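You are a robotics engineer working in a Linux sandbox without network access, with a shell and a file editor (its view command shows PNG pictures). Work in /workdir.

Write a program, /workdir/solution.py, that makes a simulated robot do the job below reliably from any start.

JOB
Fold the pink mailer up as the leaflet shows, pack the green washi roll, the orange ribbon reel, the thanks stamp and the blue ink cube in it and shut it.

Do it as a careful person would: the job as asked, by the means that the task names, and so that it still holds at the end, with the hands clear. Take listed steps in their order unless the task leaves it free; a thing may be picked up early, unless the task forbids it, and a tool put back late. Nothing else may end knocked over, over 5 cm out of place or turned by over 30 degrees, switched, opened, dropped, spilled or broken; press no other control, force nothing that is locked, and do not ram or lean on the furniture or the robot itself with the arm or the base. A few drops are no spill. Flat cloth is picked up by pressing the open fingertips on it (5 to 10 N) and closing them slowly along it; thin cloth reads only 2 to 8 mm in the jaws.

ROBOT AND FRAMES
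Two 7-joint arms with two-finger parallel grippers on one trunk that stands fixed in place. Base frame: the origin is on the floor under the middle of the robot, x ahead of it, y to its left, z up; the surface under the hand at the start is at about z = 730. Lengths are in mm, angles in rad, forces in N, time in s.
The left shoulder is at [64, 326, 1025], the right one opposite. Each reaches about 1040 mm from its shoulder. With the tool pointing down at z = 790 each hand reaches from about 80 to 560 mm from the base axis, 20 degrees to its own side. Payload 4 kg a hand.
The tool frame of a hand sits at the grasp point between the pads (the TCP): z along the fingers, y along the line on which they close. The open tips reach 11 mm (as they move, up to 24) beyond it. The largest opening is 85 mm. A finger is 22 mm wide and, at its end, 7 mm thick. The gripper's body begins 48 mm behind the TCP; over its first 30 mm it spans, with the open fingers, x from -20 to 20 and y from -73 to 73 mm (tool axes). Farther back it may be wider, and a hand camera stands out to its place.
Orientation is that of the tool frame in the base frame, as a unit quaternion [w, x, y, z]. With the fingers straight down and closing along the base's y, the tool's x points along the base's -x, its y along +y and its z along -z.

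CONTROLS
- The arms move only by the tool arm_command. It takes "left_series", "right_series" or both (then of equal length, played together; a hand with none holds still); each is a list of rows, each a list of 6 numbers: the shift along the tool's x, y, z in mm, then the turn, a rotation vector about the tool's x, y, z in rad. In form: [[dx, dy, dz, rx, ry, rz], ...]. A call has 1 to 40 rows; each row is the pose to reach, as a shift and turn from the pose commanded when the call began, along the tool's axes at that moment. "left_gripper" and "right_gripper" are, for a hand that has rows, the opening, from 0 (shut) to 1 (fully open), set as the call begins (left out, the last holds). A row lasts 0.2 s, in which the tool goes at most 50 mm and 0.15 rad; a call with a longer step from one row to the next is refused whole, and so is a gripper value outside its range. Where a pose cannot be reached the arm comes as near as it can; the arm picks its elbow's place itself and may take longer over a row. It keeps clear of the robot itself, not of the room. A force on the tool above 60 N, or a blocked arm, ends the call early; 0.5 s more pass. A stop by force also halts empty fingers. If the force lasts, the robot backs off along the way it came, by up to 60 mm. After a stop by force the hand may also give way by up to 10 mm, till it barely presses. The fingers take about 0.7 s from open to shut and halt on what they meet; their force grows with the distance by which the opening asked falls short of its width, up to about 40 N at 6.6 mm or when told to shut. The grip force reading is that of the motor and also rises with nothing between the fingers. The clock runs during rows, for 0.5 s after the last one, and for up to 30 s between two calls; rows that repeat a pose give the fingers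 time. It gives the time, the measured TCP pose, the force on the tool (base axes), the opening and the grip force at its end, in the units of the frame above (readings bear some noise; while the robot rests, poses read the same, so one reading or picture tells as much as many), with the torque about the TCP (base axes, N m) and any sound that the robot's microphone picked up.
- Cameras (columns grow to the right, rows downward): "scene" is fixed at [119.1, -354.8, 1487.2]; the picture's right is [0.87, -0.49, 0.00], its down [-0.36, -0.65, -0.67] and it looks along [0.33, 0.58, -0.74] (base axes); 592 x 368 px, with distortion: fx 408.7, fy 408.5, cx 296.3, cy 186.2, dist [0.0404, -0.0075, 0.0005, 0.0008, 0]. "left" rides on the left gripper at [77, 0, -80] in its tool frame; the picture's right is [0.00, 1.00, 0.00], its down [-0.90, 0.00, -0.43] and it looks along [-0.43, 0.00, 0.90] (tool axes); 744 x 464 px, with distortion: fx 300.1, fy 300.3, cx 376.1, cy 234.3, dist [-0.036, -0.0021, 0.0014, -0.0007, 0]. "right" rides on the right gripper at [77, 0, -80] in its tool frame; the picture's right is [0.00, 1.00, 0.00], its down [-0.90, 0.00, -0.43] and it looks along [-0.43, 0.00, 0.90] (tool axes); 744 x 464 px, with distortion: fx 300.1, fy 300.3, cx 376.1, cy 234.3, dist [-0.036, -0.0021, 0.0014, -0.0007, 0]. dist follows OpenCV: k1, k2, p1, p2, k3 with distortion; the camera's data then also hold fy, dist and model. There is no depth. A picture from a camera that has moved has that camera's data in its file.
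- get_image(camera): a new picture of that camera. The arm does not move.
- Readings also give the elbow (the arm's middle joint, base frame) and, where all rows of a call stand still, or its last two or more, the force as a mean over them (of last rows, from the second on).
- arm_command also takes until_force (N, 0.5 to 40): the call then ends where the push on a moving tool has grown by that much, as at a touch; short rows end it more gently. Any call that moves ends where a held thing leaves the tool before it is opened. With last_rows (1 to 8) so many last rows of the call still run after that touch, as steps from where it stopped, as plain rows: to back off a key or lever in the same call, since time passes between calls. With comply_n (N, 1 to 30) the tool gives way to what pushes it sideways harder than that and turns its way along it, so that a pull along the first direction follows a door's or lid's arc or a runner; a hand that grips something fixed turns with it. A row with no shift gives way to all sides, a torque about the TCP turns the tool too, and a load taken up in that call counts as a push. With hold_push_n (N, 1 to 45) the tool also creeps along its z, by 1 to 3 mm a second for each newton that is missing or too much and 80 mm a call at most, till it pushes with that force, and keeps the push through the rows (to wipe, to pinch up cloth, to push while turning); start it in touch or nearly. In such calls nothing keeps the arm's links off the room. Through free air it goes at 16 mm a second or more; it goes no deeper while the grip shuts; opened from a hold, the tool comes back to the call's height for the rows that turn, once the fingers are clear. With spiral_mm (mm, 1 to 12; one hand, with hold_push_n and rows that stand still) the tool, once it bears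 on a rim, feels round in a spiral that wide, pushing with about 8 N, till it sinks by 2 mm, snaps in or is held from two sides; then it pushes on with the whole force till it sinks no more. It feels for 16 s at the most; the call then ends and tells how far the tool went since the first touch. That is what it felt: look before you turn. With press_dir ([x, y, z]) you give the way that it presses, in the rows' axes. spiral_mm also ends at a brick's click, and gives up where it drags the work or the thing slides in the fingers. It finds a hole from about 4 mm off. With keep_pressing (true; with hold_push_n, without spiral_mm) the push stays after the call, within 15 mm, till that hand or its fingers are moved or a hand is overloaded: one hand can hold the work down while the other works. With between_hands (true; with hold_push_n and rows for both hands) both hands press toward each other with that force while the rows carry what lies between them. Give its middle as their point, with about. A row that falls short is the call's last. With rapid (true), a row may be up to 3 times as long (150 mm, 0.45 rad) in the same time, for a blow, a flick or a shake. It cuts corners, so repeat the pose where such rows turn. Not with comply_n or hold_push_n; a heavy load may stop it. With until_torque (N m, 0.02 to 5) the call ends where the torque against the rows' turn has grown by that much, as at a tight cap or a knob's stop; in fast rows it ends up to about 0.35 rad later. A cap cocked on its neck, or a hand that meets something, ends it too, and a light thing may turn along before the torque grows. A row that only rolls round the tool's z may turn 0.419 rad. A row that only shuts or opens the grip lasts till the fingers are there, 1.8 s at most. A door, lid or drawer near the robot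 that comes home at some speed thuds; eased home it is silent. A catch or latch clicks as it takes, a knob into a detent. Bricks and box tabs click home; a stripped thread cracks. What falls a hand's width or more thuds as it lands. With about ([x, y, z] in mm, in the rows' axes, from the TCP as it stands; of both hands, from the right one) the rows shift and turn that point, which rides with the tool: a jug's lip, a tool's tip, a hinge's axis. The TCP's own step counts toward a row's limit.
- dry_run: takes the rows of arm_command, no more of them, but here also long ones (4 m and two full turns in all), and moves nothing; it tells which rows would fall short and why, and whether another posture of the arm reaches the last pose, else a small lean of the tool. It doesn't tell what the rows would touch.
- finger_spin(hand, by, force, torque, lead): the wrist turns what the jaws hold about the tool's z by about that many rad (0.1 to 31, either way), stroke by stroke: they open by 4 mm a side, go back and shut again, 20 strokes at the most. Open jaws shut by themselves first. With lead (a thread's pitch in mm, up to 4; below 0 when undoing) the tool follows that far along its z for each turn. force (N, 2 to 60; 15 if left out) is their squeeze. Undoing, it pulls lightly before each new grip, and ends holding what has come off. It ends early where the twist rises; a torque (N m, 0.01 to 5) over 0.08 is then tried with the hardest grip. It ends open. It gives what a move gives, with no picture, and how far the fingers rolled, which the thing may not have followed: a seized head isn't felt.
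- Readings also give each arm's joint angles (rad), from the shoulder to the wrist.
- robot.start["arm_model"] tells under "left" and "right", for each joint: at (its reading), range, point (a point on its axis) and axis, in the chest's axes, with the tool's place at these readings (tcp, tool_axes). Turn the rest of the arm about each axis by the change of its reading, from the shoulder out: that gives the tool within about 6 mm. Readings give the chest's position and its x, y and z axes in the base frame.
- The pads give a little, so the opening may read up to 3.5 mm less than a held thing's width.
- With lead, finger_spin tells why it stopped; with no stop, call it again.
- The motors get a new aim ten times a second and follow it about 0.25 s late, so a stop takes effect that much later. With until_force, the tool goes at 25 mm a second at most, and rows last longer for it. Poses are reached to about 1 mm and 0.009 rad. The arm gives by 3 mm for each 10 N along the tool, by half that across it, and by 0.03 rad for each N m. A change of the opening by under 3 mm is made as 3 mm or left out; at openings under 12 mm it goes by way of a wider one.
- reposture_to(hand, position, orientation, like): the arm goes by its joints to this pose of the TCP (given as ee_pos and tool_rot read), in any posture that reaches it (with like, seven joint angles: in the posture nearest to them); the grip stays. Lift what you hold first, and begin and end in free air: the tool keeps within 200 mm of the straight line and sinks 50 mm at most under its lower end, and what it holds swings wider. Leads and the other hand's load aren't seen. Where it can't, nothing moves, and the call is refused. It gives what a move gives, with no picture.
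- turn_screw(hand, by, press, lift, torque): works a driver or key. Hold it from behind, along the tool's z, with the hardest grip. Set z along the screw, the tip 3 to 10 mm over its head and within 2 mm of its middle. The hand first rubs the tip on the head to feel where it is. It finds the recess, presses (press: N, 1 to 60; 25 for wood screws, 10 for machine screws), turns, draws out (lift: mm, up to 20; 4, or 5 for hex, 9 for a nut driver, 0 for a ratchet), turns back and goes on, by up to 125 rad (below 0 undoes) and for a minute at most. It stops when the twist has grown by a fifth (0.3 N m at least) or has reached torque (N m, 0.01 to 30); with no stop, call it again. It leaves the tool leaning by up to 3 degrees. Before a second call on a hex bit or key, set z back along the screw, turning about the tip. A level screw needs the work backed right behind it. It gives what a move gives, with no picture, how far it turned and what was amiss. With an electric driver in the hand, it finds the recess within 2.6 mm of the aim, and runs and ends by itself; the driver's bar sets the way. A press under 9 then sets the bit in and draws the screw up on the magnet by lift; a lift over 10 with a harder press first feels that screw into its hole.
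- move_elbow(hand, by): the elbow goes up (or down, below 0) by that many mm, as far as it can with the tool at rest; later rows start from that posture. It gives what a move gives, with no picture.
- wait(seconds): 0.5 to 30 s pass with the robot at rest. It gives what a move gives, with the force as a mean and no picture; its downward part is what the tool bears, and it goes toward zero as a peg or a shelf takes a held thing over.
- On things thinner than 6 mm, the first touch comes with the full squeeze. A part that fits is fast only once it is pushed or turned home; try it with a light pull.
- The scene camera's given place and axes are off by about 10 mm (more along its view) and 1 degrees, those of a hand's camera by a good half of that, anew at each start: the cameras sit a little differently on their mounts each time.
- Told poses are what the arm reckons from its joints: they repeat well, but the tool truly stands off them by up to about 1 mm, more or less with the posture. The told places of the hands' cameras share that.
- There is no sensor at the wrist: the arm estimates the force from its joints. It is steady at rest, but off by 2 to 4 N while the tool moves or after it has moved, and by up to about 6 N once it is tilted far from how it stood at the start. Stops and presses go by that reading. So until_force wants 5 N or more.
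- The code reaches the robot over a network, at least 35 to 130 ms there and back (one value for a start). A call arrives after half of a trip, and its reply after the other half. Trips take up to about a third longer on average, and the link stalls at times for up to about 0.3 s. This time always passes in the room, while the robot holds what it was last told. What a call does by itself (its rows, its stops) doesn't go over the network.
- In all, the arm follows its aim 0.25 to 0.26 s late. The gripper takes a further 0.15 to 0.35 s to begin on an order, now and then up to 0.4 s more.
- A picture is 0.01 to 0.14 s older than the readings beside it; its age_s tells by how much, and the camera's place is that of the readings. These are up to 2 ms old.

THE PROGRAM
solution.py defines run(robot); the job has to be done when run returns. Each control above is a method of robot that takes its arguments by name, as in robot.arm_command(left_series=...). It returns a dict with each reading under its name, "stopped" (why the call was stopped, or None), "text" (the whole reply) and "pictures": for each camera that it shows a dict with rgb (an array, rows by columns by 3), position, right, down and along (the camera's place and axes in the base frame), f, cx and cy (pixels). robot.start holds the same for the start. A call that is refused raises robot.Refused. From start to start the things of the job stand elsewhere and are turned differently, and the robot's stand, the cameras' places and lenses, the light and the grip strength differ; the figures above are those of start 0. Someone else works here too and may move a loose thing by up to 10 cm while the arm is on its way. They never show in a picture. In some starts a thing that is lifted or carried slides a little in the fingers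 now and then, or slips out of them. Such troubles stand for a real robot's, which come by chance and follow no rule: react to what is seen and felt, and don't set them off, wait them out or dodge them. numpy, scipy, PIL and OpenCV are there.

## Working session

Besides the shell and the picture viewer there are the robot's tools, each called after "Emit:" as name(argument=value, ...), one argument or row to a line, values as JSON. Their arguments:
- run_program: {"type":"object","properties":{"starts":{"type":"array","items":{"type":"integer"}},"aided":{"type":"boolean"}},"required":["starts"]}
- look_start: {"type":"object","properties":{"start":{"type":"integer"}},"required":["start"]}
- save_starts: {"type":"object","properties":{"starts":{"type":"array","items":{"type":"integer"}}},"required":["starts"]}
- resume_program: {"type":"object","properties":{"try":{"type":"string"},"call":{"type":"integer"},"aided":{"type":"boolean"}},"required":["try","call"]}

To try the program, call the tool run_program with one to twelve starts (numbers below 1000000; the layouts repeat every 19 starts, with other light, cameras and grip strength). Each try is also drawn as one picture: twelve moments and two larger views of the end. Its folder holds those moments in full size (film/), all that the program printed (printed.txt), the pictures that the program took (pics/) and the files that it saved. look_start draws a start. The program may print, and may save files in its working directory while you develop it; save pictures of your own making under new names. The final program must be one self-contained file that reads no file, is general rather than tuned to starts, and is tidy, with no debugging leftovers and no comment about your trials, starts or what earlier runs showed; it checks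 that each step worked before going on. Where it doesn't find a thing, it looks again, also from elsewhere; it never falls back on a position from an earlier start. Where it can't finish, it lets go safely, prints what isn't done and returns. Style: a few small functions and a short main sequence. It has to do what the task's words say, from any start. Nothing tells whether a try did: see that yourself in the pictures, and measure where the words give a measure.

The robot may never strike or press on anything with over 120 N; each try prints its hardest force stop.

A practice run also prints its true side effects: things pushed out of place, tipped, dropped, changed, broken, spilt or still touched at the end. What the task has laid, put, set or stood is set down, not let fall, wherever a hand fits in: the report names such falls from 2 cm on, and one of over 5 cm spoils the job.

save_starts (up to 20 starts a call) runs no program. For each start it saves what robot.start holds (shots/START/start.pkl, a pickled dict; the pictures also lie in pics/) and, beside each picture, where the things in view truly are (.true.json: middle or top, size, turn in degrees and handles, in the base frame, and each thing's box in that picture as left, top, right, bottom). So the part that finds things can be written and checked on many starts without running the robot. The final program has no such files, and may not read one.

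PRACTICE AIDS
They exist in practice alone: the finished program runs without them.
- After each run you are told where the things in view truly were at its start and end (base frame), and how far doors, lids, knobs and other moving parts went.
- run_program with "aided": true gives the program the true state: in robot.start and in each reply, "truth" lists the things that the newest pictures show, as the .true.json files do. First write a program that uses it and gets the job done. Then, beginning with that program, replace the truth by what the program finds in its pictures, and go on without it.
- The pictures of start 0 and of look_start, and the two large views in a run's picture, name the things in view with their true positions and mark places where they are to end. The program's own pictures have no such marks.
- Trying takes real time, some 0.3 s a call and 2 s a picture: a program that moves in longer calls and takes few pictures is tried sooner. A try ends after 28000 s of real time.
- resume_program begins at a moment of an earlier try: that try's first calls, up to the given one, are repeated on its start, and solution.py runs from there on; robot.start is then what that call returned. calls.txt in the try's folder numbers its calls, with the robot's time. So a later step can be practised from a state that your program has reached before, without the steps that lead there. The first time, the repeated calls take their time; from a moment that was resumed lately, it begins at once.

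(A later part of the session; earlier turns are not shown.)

```bash
cd /workdir && ls && ls runs 2>/dev/null | tail -12; wc -l src/*.py
```

```text
dev
mk.py
pics
runs
shots
solution.py
src
start0
tmp
048_start14
048_start4
048_start7
051_start0
052_start0
052_start1
052_start10
052_start2
052_start3
052_start5
052_start6
052_start8
  154 src/a_geom.py
  152 src/b_see.py
   64 src/c_things.py
  174 src/d_hands.py
  309 src/e_fold.py
   87 src/f_pack.py
   92 src/g_shut.py
   27 src/h_run.py
  112 src/z_dev.py
 1171 total
```

```bash
cd /workdir && cat dev/s.py; cat mk.py
```

```text
#!/usr/bin/env python
"""s.py RUNGLOB STEPS [maxlines]: the log's lines of these steps (a-b,c); 'sum' = looks and failures only"""
import sys,glob,re
for d in sorted(glob.glob(f'/workdir/runs/{sys.argv[1]}*')):
    print('==',d.split('/')[-1]); n=0; step=-1; want=set(); out=[]
    if sys.argv[2]!='sum':
        for p in sys.argv[2].split(','): a,*b=p.split('-'); want|=set(range(int(a),int((b or [a])[0])+1))
    for l in open(d+'/log.txt'):
        l=l.rstrip()
        if l.startswith('STEP'): step=int(l.split()[1])
        if step in want: out.append(re.sub(r'(?<![\d.])-0(?![.\d])','0',l.strip()).replace(' e(0,0,0)','').replace('| box(0,0,1) y0','|')[:190])
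        elif not want and re.search('FAILED|BLOCKED|GAVE|FIXED|REFUSED|Error|END|limit|blocked|reach',l): out.append(f'[{step}] '+l.strip()[:170])
    print('\n'.join(out[:int(sys.argv[3]) if len(sys.argv)>3 else 999]))
#!/usr/bin/env python
"""mk.py final | dev [fix=1] [tries=2] [last=99] [skip=1,2] [resume=RUN:STEP] [extra=file]"""
import sys, glob
o = dict(a.split('=') for a in sys.argv[2:])
s = ''.join(open(f).read() for f in sorted(glob.glob('/workdir/src/[a-y]_*.py')))
if sys.argv[1] == 'dev':
    res = None
    if 'resume' in o:
        r, k = o['resume'].split(':'); d = glob.glob(f'/workdir/runs/{r}*')[0]
        res = [m for m in map(eval, open(d + '/marks.txt')) if m['step'] == int(k)][0]; print(d, 'call', res['call'], res['what'])
    s += f"\nFIX, TRIES, LAST, SKIP, RESUME = {o.get('fix', 1)}, {o.get('tries', 2)}, {o.get('last', 99)}, [{o.get('skip', '')}], {res!r}\n" + open('/workdir/src/z_dev.py').read()
    if 'extra' in o: s += open(o['extra']).read()
compile(s, 'solution.py', 'exec'); open('/workdir/solution.py', 'w').write(s); print(len(s.split('\n')), 'lines')
```

```bash
cd /workdir && cat src/a_geom.py src/b_see.py src/c_things.py
```

```text
"""Folds the pink mailer, packs the four things in it and shuts it.

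Lengths are in mm, angles in degrees. The mailer's own frame has u toward the lid, v to the left
and z up from the table. A hand's pose is [x, y, z of the shut fingertips, heading of its camera,
lean toward x, lean toward y].
"""
import re
from contextlib import suppress

import cv2
import numpy as np
from scipy.optimize import minimize
from scipy.spatial.transform import Rotation

X, Y, Z = np.eye(3)
TABLE = 730.0
TIP = 24.0
HAND = {1: 'left', -1: 'right'}
HANDS = ('left', 'right')
RIGHT_SHOULDER = np.array([64, -326, 1025])


class Blocked(Exception):
    """A hand has not got where it was sent, or has lost its hold."""


# ---------------------------------------------------------------- geometry

def sin(deg):
    return np.sin(np.radians(deg))


def cos(deg):
    return np.cos(np.radians(deg))


def rot(axis, deg=1.0):
    return cv2.Rodrigues(np.asarray(axis, float) * np.radians(deg))[0]


def axes(pose):
    return rot([-pose[5], pose[4], 0]) @ rot(Z, pose[3] - 180) @ np.diag([-1.0, 1, -1])


def tool_axes(reading, hand):
    return Rotation.from_quat(np.roll(reading[hand + '_tool_rot'], -1)).as_matrix()


def tcp(pose):
    return pose[:3] - TIP * axes(pose)[:, 2]


def pose_of(point, tool, near):
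    """The pose with this TCP and these tool axes whose heading is nearest to near."""
    up = -tool[:, 2]
    side = np.hypot(up[0], up[1])
    lean = up[:2] / max(side, 1e-9) * np.degrees(np.arctan2(side, up[2]))
    camera = rot([lean[1], -lean[0], 0]) @ tool[:, 0]
    heading = np.degrees(np.arctan2(camera[1], camera[0]))
    return np.r_[point + TIP * tool[:, 2], near + (heading - near + 180) % 360 - 180, lean]


def shortening(width):
    """How far the open fingertips stand back from their shut place."""
    return 57 - np.sqrt(57 ** 2 - (width / 2 - 5) ** 2) if width > 10 else 0.0


class Frame:
    """A place on the table. Called with a point in it, it gives a hand's pose."""

    def __init__(self, x, y, yaw=0.0):
        self.origin, self.yaw, self.turn = np.array([x, y, TABLE]), yaw, rot(Z, yaw)

    def __call__(self, point, heading, lean=(0, 0), width=0, pitch=0, corner=(0, 0)):
        """pitch leans the hand toward its camera; corner picks the spot of the tips (tool x, y) that is placed."""
        place = self.origin + self.turn @ point
        tool = axes([0, 0, 0, heading + self.yaw, *(self.turn[:2, :2] @ lean)]) @ rot(Y, -pitch)
        return pose_of(place - tool @ [*corner, TIP - shortening(width)], tool, heading + self.yaw)

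    def touch(self, point, push, heading, lean):
        """The pose in which the shut fingertips, pushing that way, just reach the point."""
        across, along, _ = np.abs(push @ axes([0, 0, 0, heading, *lean]))
        return self(point - push * (11 * across + 6.5 * along), heading, lean)

    def tilted(self, pose, u, z, deg):
        """The pose tilted toward the lid about the line along v through u, z."""
        turn, pivot = rot(self.turn @ Y, deg), self.origin + self.turn @ [u, 0, z]
        return pose_of(pivot + turn @ (tcp(pose) - pivot), turn @ axes(pose), pose[3])

    def local(self, point):
        return (point - self.origin) @ self.turn


def die_cut():
    """The blank's panels: name -> parent, a point on the crease, the crease's axis, outline."""
    def whole(half):
        return half + [(u, -v) for u, v in half[::-1]]

    panels = {'base': (None, None, None, whole([(-64, 98), (64, 98)])),
              'front': ('base', (-64, 0), Y, whole([(-126.8, 95), (-64, 95)])),
              'back': ('base', (64, 0), -Y, whole([(64, 95), (127.5, 95)])),
              'lid': ('back', (127, 0), -Y, whole([(127, 88), (252, 88)])),
              'tuck': ('lid', (252, 0), -Y, whole([(252, 83), (291, 82.5), (302, 77), (308, 65)]))}
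    ear = [(67, 95), (125, 95), (122.8, 130), (109, 155), (67, 155)]
    inner = whole([(168, 61), (229.5, 58), (229.5, 46), (232, 43), (232, 24), (229.5, 21)])
    wing = [(130.5, 87), (245.5, 87), (226.5, 141.5), (183, 141.5), (154, 124), (143, 114.5), (135.7, 105)]
    for s, side in HAND.items():
        for name, parent, crease, outline in (
                ('front_ear', 'front', 95, [(-u, v) for u, v in ear]),
                ('back_ear', 'back', 95, ear),
                ('outer', 'base', 98, [(-65.5, 98), (65.5, 98), (65.5, 161), (-65.5, 161)]),
                ('top', side + '_outer', 161, [(-61, 161), (61, 161), (61, 168), (-61, 168)]),
                ('inner', side + '_top', 168, [(u, v) for v, u in inner]),
                ('wing', 'lid', 87, wing)):
            panels[f'{side}_{name}'] = (parent, (0, s * crease), s * X, [(u, s * v) for u, v in outline])
    return panels


PANELS = die_cut()


def placements(state):
    """Each panel's turn and shift in the base frame, for the mailer's place and crease angles."""
    placed = {'base': (rot(Z, state['yaw']), np.array([state['x'], state['y'], TABLE + 1.5]))}
    for name, (parent, point, axis, _) in list(PANELS.items())[1:]:
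        (turn, shift), fold, crease = placed[parent], rot(axis, state[name]), np.r_[point, 0]
        placed[name] = turn @ fold, shift + turn @ (crease - fold @ crease)
    return placed


def edge_samples(outline):
    """Points along an outline and the outward normal at each."""
    corners = np.array(outline, float)
    way = np.sign(cv2.contourArea(corners.astype(np.float32), True))
    points, normals = [], []
    for a, b in zip(corners, np.roll(corners, -1, 0)):
        length = np.linalg.norm(b - a)
        for share in np.arange(3, length - 2, 5) / length:
            points.append([*(a + share * (b - a)), 0])
            normals.append(np.array([b[1] - a[1], a[0] - b[0], 0]) * way / length)
    return np.array(points), np.array(normals)


def rim(outline):
    """An outline with points put in between, so that it can bend in a picture."""
    corners = np.c_[outline, np.zeros(len(outline))]
    return np.vstack([np.linspace(a, b, int(np.linalg.norm(b - a) / 15) + 1, endpoint=False)
                      for a, b in zip(corners, np.roll(corners, -1, 0))])


CORNERS = {name: rim(panel[3]) for name, panel in PANELS.items()}
EDGES = {name: edge_samples(panel[3]) for name, panel in PANELS.items()}


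# ---------------------------------------------------------------- seeing the mailer

def mount(hand):
    """The names of the unknown shifts and turns of a hand's camera on its mount."""
    return [f'{hand}_mount_{i}' for i in range(6)]


def robot_balls(reading):
    """Balls (x, y, z, radius) that cover the grippers and forearms."""
    balls = []
    for hand in HANDS:
        tool = tool_axes(reading, hand)
        half, point = reading[hand + '_gripper_width'] / 2, np.array(reading[hand + '_ee_pos'])
        elbow = (reading[hand + '_elbow'] - point) @ tool
        chains = [[(0, s * (half + 4), 15 - shortening(2 * half), 14), (0, s * (half + 8), -15, 15), (0, s * (half + 20), -38, 17),
                   (0, s * 48, -76, 22)] for s in HAND]
        chains += [[(0, 0, -72, 28), (0, 0, -135, 54), (0, 0, -310, 54), (*elbow, 60)],
                   [(80, 0, -95, 36), (55, 35, -160, 36), (55, -35, -160, 36)]]
        for chain in chains:
            for a, b in zip(chain, chain[1:]):
                balls += [np.r_[point + tool @ c[:3], c[3]] for c in np.linspace(a, b, 8)]
    return np.array(balls)


class View:
    """A picture from a hand's camera."""

    def __init__(self, hand, picture, reading, state):
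        self.hand, self.picture = hand, picture
        self.rgb = cv2.GaussianBlur(picture['rgb'].astype(np.float32), (0, 0), 0.7)
        red, green, blue = self.rgb.transpose(2, 0, 1)
        self.magenta = (red + blue) / 2 - green
        redder, bluer = np.log((red + 12) / (green + 12)), np.log((blue + 12) / (green + 12))
        clipped = np.clip((np.minimum(red, blue) - 218) / 35, 0, 1)
        self.pink = np.minimum(np.minimum.reduce([(redder + bluer) / 2, redder + .05, bluer + .17]) + .13 * clipped, .22)
        position, turn = self.camera(state)
        rows, columns = np.mgrid[1.5:red.shape[0]:4, 1.5:red.shape[1]:4]
        rays = np.dstack([(columns - picture['cx']) / picture['f'], (rows - picture['cy']) / picture['fy']])
        rays = np.dstack([rays * (1 - picture['dist'][0] * np.sum(rays ** 2, 2, keepdims=True)), np.ones(rows.shape)])
        balls = robot_balls(reading)
        centres = (balls[:, :3] - position) @ turn
        gap = np.sum(centres ** 2, 1) - balls[:, 3] ** 2
        hidden = rays @ centres[gap > 3000].T > np.linalg.norm(rays, axis=2, keepdims=True) * np.sqrt(gap[gap > 3000])
        self.free = cv2.resize(np.uint8(~hidden.any(2)), red.shape[::-1], interpolation=cv2.INTER_NEAREST)
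        white = (bluer > -.02) & (green > np.mean(green))
        self.against = (np.clip((0.135 - self.pink) / 0.04, -1, 1 - .8 * white) * self.free)[::2, ::2].astype(np.float32)
        self.against *= min(np.linalg.norm(position - [state['x'], state['y'], TABLE]) / 300, 1) ** 2

    def camera(self, state):
        told = np.array([self.picture[k] for k in ('right', 'down', 'along')]).T
        error = np.array([state[k] + state.get((self, k), 0) for k in mount(self.hand)])
        return self.picture['position'] + told @ error[:3], told @ rot(error[3:])

    def project(self, points, state):
        position, turn = self.camera(state)
        seen = (points - position) @ turn
        x, y = (np.clip(seen[..., i] / np.maximum(seen[..., 2], 10), -2.2, 2.2) for i in (0, 1))
        c, r2 = self.picture, x * x + y * y
        k1, k2, p1, p2, _ = c['dist']
        gain = 1 + k1 * np.minimum(r2, 3) + k2 * np.minimum(r2, 3) ** 2
        return np.stack([c['cx'] + c['f'] * (x * gain + 2 * p1 * x * y + p2 * (r2 + 2 * x * x)),
                         c['cy'] + c['fy'] * (y * gain + 2 * p2 * x * y + p1 * (r2 + 2 * y * y))], -1)

    def from_above(self, state, xs, ys, z):
        """The picture laid onto a level grid, and which of the grid's points it shows."""
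        pixels = self.project(np.dstack([*np.meshgrid(xs, ys), np.full((len(ys), len(xs)), z)]), state).astype(np.float32)
        return (cv2.remap(self.rgb, pixels, None, cv2.INTER_LINEAR, borderMode=cv2.BORDER_REPLICATE),
                cv2.remap(self.free, pixels, None, cv2.INTER_NEAREST))

    def silhouette(self, state, placed, shrink=1):
        mask = np.zeros(self.free[::shrink, ::shrink].shape, np.uint8)
        corners = [CORNERS[name] @ turn.T + shift for name, (turn, shift) in placed.items()]
        drawn = np.round(self.project(np.vstack(corners), state) * 8 / shrink).astype(np.int32)
        for polygon in np.split(drawn, np.cumsum([len(c) for c in corners])[:-1]):
            cv2.fillPoly(mask, [polygon], 1, shift=3)
        return mask

    def edges(self, state, reach):
        """Where the picture shows the silhouette's edges: panel -> points, pixels, the pixels' normals."""
        placed, found = placements(state), {}
        faces = {name: 1.5 * Z * np.sign((self.camera(state)[0] - shift) @ turn[:, 2]) for name, (turn, shift) in placed.items()}
        inside = self.silhouette(state, {name: (turn, shift + turn @ faces[name]) for name, (turn, shift) in placed.items()})
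        inside = cv2.morphologyEx(inside, cv2.MORPH_CLOSE, np.ones((5, 5), np.uint8))
        offsets = np.arange(-reach - 3, reach + 3.1, 0.5)
        step = np.r_[np.ones(4), 0.5, 0, -0.5, -np.ones(4)] / 4.5
        for name, (turn, shift) in placed.items():
            points, normals = EDGES[name][0] + faces[name], EDGES[name][1]
            at, out, along = (self.project((points + d) @ turn.T + shift, state) for d in (0, normals, np.cross(normals, Z)))
            normal = (along - at)[:, ::-1] * [1, -1]
            normal *= (np.sign(np.sum(normal * (out - at), 1)) / (np.linalg.norm(normal, axis=1) + 1e-9))[:, None]
            lines = (at[:, None] + offsets[:, None] * normal[:, None]).astype(np.float32)
            covered, free, pink, magenta = (cv2.remap(m, lines, None, cv2.INTER_LINEAR)
                                            for m in (inside, self.free, self.pink, self.magenta))
            drop, sharp = (cv2.filter2D(m, -1, step[None]) for m in (pink, magenta))
            best = np.argmax((np.minimum(drop, .15) * np.maximum(sharp, 0) ** .5 * (1 - .4 * (offsets / reach) ** 2))[:, 6:-6], 1) + 6
            rows = np.arange(len(best))
            weight = np.maximum(sharp - .6 * sharp[rows, best, None], 0) * (np.abs(offsets - offsets[best, None]) <= 2) + 1e-9
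            good = (free.all(1) & ~covered[:, (offsets >= 1.5) & (offsets <= 6)].any(1) & covered[:, offsets == -3][:, 0].astype(bool)
                    & (drop[rows, best] > .04) & (pink[rows, best - 5] > .11))
            found[name] = points[good], (at + (weight @ offsets / weight.sum(1))[:, None] * normal)[good], normal[good]
        return found

    def misses(self, state, placed, found):
        points = np.vstack([found[name][0] @ turn.T + shift for name, (turn, shift) in placed.items()])
        pixels, normals = (np.vstack([found[name][i] for name in placed]) for i in (1, 2))
        return np.sum((self.project(points, state) - pixels) * normals, 1)


def search(state, views, spread):
    """Tries values for one unknown after the other and keeps those that best cover the pink in the pictures."""
    expected, steps = dict(state), np.r_[0, 1.4 ** np.arange(15), -1.4 ** np.arange(15)]

    def cost(trial, name):
        placed = placements(trial)
        return (sum(cv2.sumElems(v.against * v.silhouette(trial, placed, 2))[0] for v in views)
                + 30 * np.log1p(((trial[name] - expected[name]) / spread[name]) ** 2))

    for _ in range(8):
        before = dict(state)
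        for name in spread:
            values = state[name] + steps * (0.3 if name == 'yaw' else 1)
            values = [a for a in values if name not in PANELS or a == state[name] or -10 <= a <= (91 if name == 'lid' else 140)]
            state[name] = min(values, key=lambda a: cost({**state, name: a}, name))
        if state == before:
            break


def refine(state, views, spread, expected):
    """Fits the unknowns to the silhouette's edges. Returns how many edge points agree in each view.

    Each view is also given a little play of its own, since the arms know their poses only so well.
    """
    play = {(v, k): size for v in views for k, size in zip(mount(v.hand), (1.5, 1.5, 2, .25, .25, .25))}
    fit, expected, unknowns = {**state, **dict.fromkeys(play, 0)}, {**expected, **dict.fromkeys(play, 0)}, {**spread, **play}
    scale = np.array(list(unknowns.values()), float)
    for reach in (9, 7, 5, 4, 3, 3):
        found = [v.edges(fit, reach) for v in views]

        def misses(trial):
            placed = placements(trial)
            return np.concatenate([v.misses(trial, placed, f) for v, f in zip(views, found)])

        slope = (np.array([misses({**fit, n: fit[n] + .02 * size}) for n, size in unknowns.items()]) - misses(fit)) / .02
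        for _ in range(3):
            miss, off = misses(fit), np.array([fit[n] - expected[n] for n in unknowns]) / scale
            weighted, hold = slope * .5 / (1 + (miss / (reach / 3)) ** 2), 1 / (1 + (off / 2) ** 2)
            change = np.linalg.solve(weighted @ slope.T + np.diag(hold), -weighted @ miss - hold * off)
            fit.update({n: fit[n] + d for n, d in zip(unknowns, change * scale)})
    state.update({n: fit[n] for n in spread})
    return [int(np.sum(np.abs(v.misses(fit, placements(fit), f)) < 1.2)) for v, f in zip(views, found)]


# ---------------------------------------------------------------- seeing the things

class Thing:
    """A thing to pack: its top face, its contrast to the ground, its hue, how it is gripped and where it goes."""

    def __init__(self, name, half, repeat, colour, hue, grip, offset, slot):
        self.name, self.half, self.repeat, self.colour, self.hue = name, np.array(half, float), repeat, np.float32(colour), np.float32(hue)
        self.grip, self.offset, self.slot = grip, offset, slot
        self.opening, self.pitch = grip + (11 if offset else 24), 18 if slot[0] > 0 else 0

    def depth(self, x, y, yaw):
        """How far points lie inside the top face's rim, and along which of its four sides."""
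        a, b = x * cos(yaw) + y * sin(yaw), y * cos(yaw) - x * sin(yaw)
        along, across = self.half[0] - np.abs(a), self.half[1] - np.abs(b)
        side = np.where(along < across, a > 0, 2 + (b > 0))
        return (np.minimum(along, across) if self.repeat else self.half[0] - np.hypot(x, y)), side


THINGS = [Thing('blue ink cube', (20, 20), 90, (-.45, -.3, .75), (-1, 0, 1), 40, 0, (30, 28)),
          Thing('thanks stamp', (25, 17), 180, (-.23, .69, 0), (1, 0, -1), 34, 0, (29, -32)),
          Thing('green washi roll', (24, 24), 0, (-.6, 1.2, -.6), (0, 1, -1), 13, 17.5, (-27, 47)),
          Thing('orange ribbon reel', (22.5, 22.5), 0, (.75, 0, -.75), (0, 1, -1), 50, 0, (-27, -22))]


def find_thing(thing, view, state, middle, reach):
    """The thing's x, y and turn within reach of the middle, or None."""
    xs, ys = (np.arange(c - r - 36, c + r + 36, 2.0) for c, r in zip(middle, np.broadcast_to(reach, 2)))
    rgb, shown = view.from_above(state, xs, ys, TABLE + 21.5)
    mark, hue = np.log(rgb + 12) @ thing.colour, np.log(rgb + 12) @ thing.hue
    x, y = np.mgrid[-34:35:2, -34:35:2][::-1]
    best = (0.12, None)
    for yaw in np.arange(0, thing.repeat or 1, 10):
        depth, side = thing.depth(x, y, yaw)

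        def mean(values, where):
            return cv2.filter2D(values, -1, np.float32(where) / where.sum())

        score = np.min([mean(mark, (side == k) & (depth > 1) & (depth < 7)) - mean(mark, (side == k) & (depth < -1) & (depth > -7))
                        for k in range(4)], 0)
        score *= (mean(np.float32(shown), depth > -4) > .9) & (mean(hue, (depth > 1) & (depth < 7)) > 0)
        row, column = np.unravel_index(np.argmax(score[17:-17, 17:-17]), np.subtract(score.shape, 34))
        if score[row + 17, column + 17] > best[0]:
            best = score[row + 17, column + 17], (xs[column + 17], ys[row + 17], yaw)
    return best[1] and sharpen(thing, view, state, np.array(best[1]))


def sharpen(thing, view, state, place):
    """Moves the outline of the thing's top face onto the edges in the picture."""
    steps = np.arange(-40, 40.1, 0.8)
    rgb, _ = view.from_above(state, place[0] + steps, place[1] + steps, TABLE + 21.5)
    slope = np.gradient(rgb @ thing.colour)[::-1]
    toward = view.camera(state)[0] - [*place[:2], TABLE]
    x, y = np.meshgrid(steps, steps)

    def fit(change):
        depth, _ = thing.depth(x - change[0], y - change[1], place[2] + change[2])
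        inward = np.gradient(depth / 0.8)[::-1]
        facing = np.clip(1 + 3 * (inward[0] * toward[0] + inward[1] * toward[1]) / toward[2], .25, 1)
        return -np.sum(np.exp(-depth ** 2 / 3) * facing * (slope[0] * inward[0] + slope[1] * inward[1]))

    return place + minimize(fit, np.zeros(3), method='Nelder-Mead',
                            options={'initial_simplex': np.r_[[[0, 0, 0]], np.diag([2, 2, 5])], 'xatol': .1, 'fatol': 5}).x
```

```bash
cd /workdir && cat src/d_hands.py src/f_pack.py src/g_shut.py src/h_run.py
```

```text
# ---------------------------------------------------------------- the hands

def raised(pose, height):
    """The pose moved straight up to at least this height over the table."""
    return np.r_[pose[:2], max(pose[2], TABLE + height), pose[3:]]


def shifted(pose, shift):
    return pose + np.r_[shift, 0, 0, 0]


def rows_through(start, poses, step, turn):
    """Rows from the start through the poses, none of them longer than step or turn."""
    rows = [start]
    for pose in poses:
        change = pose - rows[-1]
        count = max((np.linalg.norm(change[:3]) + .42 * np.linalg.norm(change[4:])) / step, np.linalg.norm(change[3:]) / turn, 1)
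        rows += list(np.linspace(rows[-1], pose, int(np.ceil(count - 1e-6)) + 1)[1:])
    return rows[1:]


class Hand:
    """One arm. aim is the pose that it was last told; it is unsure after the arm has given way."""

    def __init__(self, job, side):
        self.job, self.side, self.name = job, side, HAND[side]
        self.aim, self.unsure, self.taken_from = np.zeros(6), False, None

    def read(self, what):
        return np.array(self.job.reading[f'{self.name}_{what}'])

    def pose(self):
        return pose_of(self.read('ee_pos'), tool_axes(self.job.reading, self.name), self.aim[3])

    def view(self):
        picture = self.job.robot.get_image(camera=self.name)['pictures'][self.name]
        return View(self.name, picture, self.job.reading, self.job.state)

    def unfold(self, pose, like):
        """Brings the arm into a posture near these joint angles."""
        self.job.reading = self.job.robot.reposture_to(hand=self.name, position=tcp(pose).tolist(), like=like,
                                                       orientation=np.roll(Rotation.from_matrix(axes(pose)).as_quat(), 1).tolist())
        self.aim = pose

    def send(self, rows, options):
        """Plays up to 40 rows. Returns how many of them are dealt with, or None if the hand has stopped at a touch."""
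        start, tool = tcp(self.aim), axes(self.aim)
        series = [[*(tcp(row) - start) @ tool, *Rotation.from_matrix(tool.T @ axes(row)).as_rotvec()] for row in rows]
        if 'press_dir' in options:
            options = {**options, 'press_dir': (options['press_dir'] @ tool).tolist()}
        reply = self.job.reading = self.job.robot.arm_command(**{self.name + '_series': np.array(series).tolist()}, **options)
        self.job.clicks += reply['text'].count('click')
        cut = re.search(r'(?:stopped in|arm can:) row (\d+)', reply['text'])
        self.aim, self.unsure = rows[-1], self.unsure or bool(cut) or 'hold_push_n' in options
        if reply['stopped']:
            for hand in self.job.hands.values():
                hand.aim, hand.unsure = hand.pose(), True
            if 'held thing left' in reply['stopped']:
                return int(cut[1]) - 1
            if 'until_force' in options and 'passed its limit' not in reply['stopped']:
                return None
            raise Blocked(reply['stopped'])
        if cut or 'hold_push_n' in options:
            self.aim = shifted(self.pose(), -self.read('ft_force') / [2, 2, 3])
        return int(cut[1]) if cut else len(rows)

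    def go(self, *poses, jaws=None, step=40, turn=7.5, still=0, **options):
        """Takes the hand through the poses. Returns whether it has stopped at a touch."""
        poses = poses or [self.aim]
        rows = rows_through(self.aim, poses, step, turn) + [poses[-1]] * still
        if jaws is not None:
            options[self.name + '_gripper'] = jaws / 85
        cuts = done = 0
        while rows and cuts < 4 and (done := self.send(rows[:40], options)) is not None:
            cuts += done < len(rows[:40])
            rows = rows_through(self.aim, rows[done:], step, turn)
        if done is not None and 'hold_push_n' not in options and np.linalg.norm(self.aim[:3] - poses[-1][:3]) > 30:
            raise Blocked('out of reach')
        miss, high = np.linalg.norm(self.pose()[:3] - self.aim[:3]), self.aim[2] > TABLE + 70
        if np.linalg.norm(self.read('ft_force')) < 5 and (self.unsure and (high or jaws is None) or miss > 3.5 and high):
            self.aim, self.unsure = self.pose(), False
        return done is None

    def rise(self, height=110, jaws=None):
        self.go(raised(self.aim, height), jaws=jaws)

    def pinch(self, least, most, *poses):
        """Shuts the jaws and checks the width of what they hold."""
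        self.go(*poses, jaws=0, still=2)
        if not least <= self.read('gripper_width') <= most:
            raise Blocked('not gripped')

    def bear(self, force, aside):
        """Presses down until the push has reached this force, and keeps up a light pull to one side."""
        for _ in range(6):
            felt = self.read('ft_force')
            if felt[2] < force - 3:
                self.go(shifted(self.aim, np.clip((felt @ aside + 5) / 2.5, -3, 4) * aside - min((force - felt[2]) / 2.6, 8) * Z), step=4)

    def holds_down(self, pose):
        return self.read('ft_force')[2] > 12 and np.linalg.norm(self.pose()[:2] - pose[:2]) < 15

    def hold_down(self, pose, force=25, back=0.2, jaws=0):
        """Presses the card onto the table. The push is turned back against the hand's lean, so that it does not shove."""
        if not self.holds_down(pose):
            self.go(raised(pose, 130), jaws=jaws)
            self.go(raised(pose, 30), pose)
            self.go(still=5, hold_push_n=force, keep_pressing=True, press_dir=rot([pose[5], -pose[4], 0], back) @ -Z)


class Job:
    """The robot, its newest readings and what is known of the mailer and the cameras."""

    def __init__(self, robot):
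        self.robot, self.reading, self.clicks, self.attempt = robot, robot.start, 0, 0
        self.state = dict.fromkeys([*list(PANELS)[1:], *mount('left'), *mount('right')], 0.0)
        self.state.update(x=430.0, y=200.0, yaw=0.0)
        self.hands = {side: Hand(self, side) for side in HAND}
        self.left, self.right = self.hands[1], self.hands[-1]

    @property
    def box(self):
        return Frame(self.state['x'], self.state['y'], self.state['yaw'])

    def moved_to(self, frame):
        self.state.update(x=frame.origin[0], y=frame.origin[1], yaw=frame.yaw)

    def lookout(self, side, height=190):
        """A pose beside the mailer from which the hand's camera sees all of it."""
        return Frame(self.state['x'], self.state['y'])((-30, side * 170, height), 180, (0, side * 28), pitch=10)

    def stand_by(self, side, height=190):
        """Lifts a hand off and takes it to its lookout."""
        self.hands[side].rise()
        self.hands[side].go(self.lookout(side, height))

    def look(self, expected=(), slack=4):
        """Fits the mailer's place and creases to new pictures. expected holds the angles of those just bent."""
        self.state.update(expected)
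        expected_state = dict(self.state)
        spread = {**dict.fromkeys(dict(expected), 12), 'x': slack, 'y': slack, 'yaw': slack / 2}
        views = [hand.view() for hand in self.hands.values()]
        search(self.state, views, spread)
        if sum(refine(self.state, views, {**dict.fromkeys(list(PANELS)[1:], 1.5), **spread}, expected_state)) < 70:
            self.state.update(expected_state)
            raise Blocked('the mailer is not seen')

    def withdraw(self):
        """Lets go of everything and draws both hands back."""
        for hand in sorted(self.hands.values(), key=lambda h: h.read('ft_force')[2] > 12):
            with suppress(Blocked):
                if hand.taken_from is not None:
                    set_down(hand, hand.taken_from)
            with suppress(Blocked):
                if hand.read('gripper_width') > 1.5:
                    hand.go(jaws=min(hand.read('gripper_width') + 15, 85))
                hand.go(shifted(hand.aim, -50 * axes(hand.aim)[:, 2]))
        for side in (-1, 1, -1):
            with suppress(Blocked):
                self.stand_by(side, 210 + 20 * self.attempt)

    def manage(self, step, *details):
        """Tries a step until it has worked, four times at the most."""
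        for self.attempt in range(4):
            try:
                if step(self, *details):
                    return True
            except (Blocked, self.robot.Refused):
                self.withdraw()
                with suppress(Blocked):
                    self.look(slack=10)
        return False


# ---------------------------------------------------------------- packing

def bring_near(job):
    """Draws the box to where the right hand reaches all of it."""
    draw_box(job, Frame(465, 200))
    leave_side(job, -1)
    job.look()
    return abs(job.state['yaw']) < 10


def seek(job, thing):
    """Looks down on the table from one place after another until the thing is seen."""
    for x, y in ((400, -150), (400, -300), (500, -60), (330, 0), (400, 130)):
        job.right.go(Frame(x, y)((0, 0, 270), 180, pitch=-15), jaws=85)
        place = find_thing(thing, job.right.view(), job.state, (x + 20, y), (210, 260))
        if place is not None:
            return place
    return None


def grasp_pose(thing, place):
    """The grasp that is nearest to the heading in the box, among those that the right arm reaches with ease."""
    turns = place[2] + np.arange(-360, 361, thing.repeat) if thing.repeat else np.arange(-120, 181, 30)
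    poses = [Frame(*place[:2], turn - 180)((0, -thing.offset, 10), 180, width=thing.grip, pitch=thing.pitch)
             for turn in turns if -130 <= turn <= 208]
    return min(poses, key=lambda pose: abs(pose[3] - 180)
               + 10 * max(abs(np.linalg.norm(pose[:3] - 333 * axes(pose)[:, 2] - RIGHT_SHOULDER) - 470) - 195, 0))


def pick_up(job, thing):
    """Grasps the thing, after a last look from close above it."""
    hand, place = job.right, seek(job, thing)
    for _ in range(3):
        if place is None:
            return False
        hand.go(raised(grasp_pose(thing, place), 110), jaws=thing.opening)
        before, place = place, find_thing(thing, hand.view(), job.state, place[:2], 30)
        if place is not None and np.linalg.norm(place[:2] - before[:2]) < 15:
            break
    else:
        return False
    pose = grasp_pose(thing, place)
    if not hand.go(raised(pose, 45), pose, step=5, until_force=8) or hand.aim[2] < pose[2] + 4:
        hand.go(jaws=thing.grip - 8, still=3)
        if has_hold(hand, thing):
            hand.taken_from = hand.aim
            return True
        hand.go(jaws=thing.opening, still=2)
    hand.rise()
    return False


def has_hold(hand, thing):
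    return abs(hand.read('gripper_width') - thing.grip + 1) < 5


def set_down(hand, pose):
    """Lowers what the hand holds until it stands, and lets go. Returns whether that was at the pose."""
    back = -axes(pose)[:, 2]
    hand.go(raised(hand.aim, 100), shifted(pose, 85 * back), shifted(pose, 22 * back))
    hand.go(shifted(pose, -6 * back), step=4, until_force=6)
    level, hand.taken_from = -5 < hand.aim[2] - pose[2] < 4, None
    hand.go(jaws=min(hand.read('gripper_width') + 9, 85), still=2)
    hand.go(shifted(pose, 90 * back))
    return level


def pack(job, thing):
    hand, box = job.right, job.box
    gate = box((-45, -190, 105), 180)
    if not pick_up(job, thing):
        return False
    hand.rise(100)
    if has_hold(hand, thing):
        hand.go(gate, box((-30, thing.slot[1] - thing.offset, 100), 180, pitch=thing.pitch))
    if not has_hold(hand, thing):
        hand.taken_from = None
        hand.rise(140)
        return False
    level = set_down(hand, box((thing.slot[0], thing.slot[1] - thing.offset, 9), 180, width=thing.grip, pitch=thing.pitch))
    hand.go(box((-60, -30, 130), 180), jaws=85)
    slot = (box.origin + box.turn @ (*thing.slot, 0))[:2]
    place = find_thing(thing, hand.view(), job.state, slot, 25)
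    hand.go(gate)
    return level if place is None else np.linalg.norm(place[:2] - slot) < 10


# ---------------------------------------------------------------- shutting the lid

def on_lid(state, far, lean=None):
    """u and z of the lid's mid-plane at this distance from its crease."""
    lean = lid_lean(state) if lean is None else lean
    return np.array([64 + 63 * cos(state['back']) - far * sin(lean), 1.5 + 63 * sin(state['back']) + far * cos(lean)])


def lid_lean(state):
    return state['back'] + state['lid'] - 90


def crease_wing(job, side):
    """Sweeps a wing in front of the lid and pinches it flat against it, so that it springs back to a right angle."""
    grip_side(job, -side)
    leave_side(job, side)
    box, hand, name, crease = job.box, job.hands[side], HAND[side] + '_wing', on_lid(job.state, 40)[0]

    def jaws_at(u, v, width):
        """u and v place the inner corner of the front finger, from the wing's crease."""
        return box((crease + u + width / 2, side * (v + 8), 98), 90 * side, (0, side * 50), width)

    hand.go(jaws_at(-60, 180, 44), jaws_at(25, 175, 44), jaws_at(25, 125, 44), jaws=44)
    hand.go(*[jaws_at(8 * cos(a) - 40 * sin(a), 89 + 40 * cos(a), 44) for a in range(0, 91, 15)], step=15)
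    hand.go(jaws_at(-38, 70, 44), step=10)
    hand.go(jaws_at(-33, 50, 40), jaws=40, step=10)
    for jaws in (30, 20, 10, 0):
        hand.go(jaws_at(4 - max(jaws, 6), 50, max(jaws, 6)), jaws=jaws, still=2)
    for jaws in (20, 44, 78):
        hand.go(jaws_at(6 - jaws, 50, jaws), jaws=jaws, still=2)
    hand.go(jaws_at(-72, 160, 78), job.lookout(1) if side > 0 else side_lookout(box))
    job.look({name: 92})
    return job.state[name] > 75


def side_lookout(box):
    """A lookout for the right hand with its camera turned to the right."""
    return box((-60, -170, 230), -110, (-5, -25))


def crease_tuck(job):
    """Pinches the tuck flap from the side and twists it forward."""
    grip_side(job, 1)
    leave_side(job, -1)
    box, hand, (u, z), lean = job.box, job.right, on_lid(job.state, 125), lid_lean(job.state)

    def grip(a, back=0):
        return box.tilted(box((u, -48 - back * sin(62), z + 26 + back * cos(62)), -90, (0, -62)), u, z, -lean - a)

    now = job.state['tuck']
    hand.go(box((-30, -170, 270), -90, (0, -30)), grip(now, 80), grip(now), jaws=51)
    hand.pinch(1.5, 6)
    hand.go(*[grip(a) for a in (*np.linspace(now, 105, 12), *np.linspace(95, 55, 5))])
    hand.go(jaws=34)
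    hand.go(grip(55, 70), side_lookout(box))
    job.look({'tuck': 53, 'lid': 8})
    return job.state['tuck'] > 35


def shut_lid(job):
    """Squeezes lid and tuck flap into a V between the open jaws and carries the flap in behind the front wall."""
    leave_side(job, 1)
    box, left, right, lean, jaws = job.box, job.left, job.right, lid_lean(job.state), 37

    def backstop(behind, z):
        return box((75 + behind, 10, z), 0, (0, 32), 60, 30)

    def straddle(point, tilt, finger):
        """The pose with the inner corner of the front (1) or rear (-1) fingertip at the point."""
        return box.tilted(box((point[0], 0, point[1]), -90, (0, -36), jaws, corner=(11, finger * jaws / 2)), *point, tilt)

    def at_tuck(lid, tuck, far, tilt):
        along, out = np.array([-sin(lid + tuck), cos(lid + tuck)]), np.array([cos(lid + tuck), sin(lid + tuck)])
        return straddle(on_lid(job.state, 125, lid) + far * along + 1.5 * (out - [cos(lid), sin(lid)]), tilt - lid, 1)

    def at_lid(lid, far, tilt):
        return straddle(on_lid(job.state, far, lid) + 1.5 * np.array([cos(lid), sin(lid)]), tilt, -1)

    left.go(box((-20, 220, 150), 150, (0, 20)), box((110, 220, 110), 20, (20, 10)), backstop(30, 56), backstop(8, 34), backstop(0, 34), jaws=60)
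    right.go(box((-10, -170, 260), -90, (0, -36)), at_tuck(lean, 20, 70, 8), at_tuck(lean, 35, 42, 8), jaws=jaws)
    right.go(*[at_tuck(lean, *way) for way in ((50, 41, 8), (65, 39, 8), (80, 37, 11), (95, 36, 20), (110, 36, 29), (124, 36, 36))], step=15)
    right.go(*[at_tuck(a, 124, 36, 36) for a in np.linspace(lean + 3, 69, 16)], step=15)
    right.go(at_lid(73, 94, -24), at_lid(80, 103, -10), step=15)
    right.go(at_lid(93, 103, -10), step=10)
    pressed = right.pose()[2] < at_lid(86, 103, -10)[2]
    right.go(shifted(right.aim, 40 * Z), box((-80, -40, 170), -90, (0, -36)), side_lookout(box))
    left.go(backstop(20, 56), backstop(20, 146), box((100, 200, 190), 30, (10, 20)), job.lookout(1))
    job.state.update(x=box.origin[0] - 12, tuck=90, left_wing=94, right_wing=94)
    job.look({'lid': 90}, slack=10)
    return pressed and job.state['lid'] > 72


# ---------------------------------------------------------------- the job

STEPS = [('find the blank', survey),
         ('lift the front wall', lift_front),
         ('fold the front wall', crease_front),
         ('lift the back wall', lift_back),
         ('fold the back wall', crease_back),
         *[(f'fold a {HAND[side]} ear', fold_ear, side, end) for side in (-1, 1) for end in (-1, 1)],
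         *[(f'{what} the {HAND[side]} wall', step, side) for side in (1, -1) for what, step in (('bend', lift_inner), ('lift', lift_outer))],
         ('lock the right wall', lock_right),
         ('lock the left wall', lock_left),
         ('bring the box near', bring_near),
         *[(f'pack the {thing.name}', pack, thing) for thing in THINGS],
         ('fold the left wing', crease_wing, 1),
         ('fold the tuck flap', crease_tuck),
         ('fold the right wing', crease_wing, -1),
         ('shut the lid', shut_lid)]


def run(robot):
    job = Job(robot)
    for number, (_, *step) in enumerate(STEPS):
        if not job.manage(*step):
            job.withdraw()
            print('Not done:', '; '.join(what for what, *_ in STEPS[number:]))
            return
    print('The mailer is folded, packed and shut.')
```

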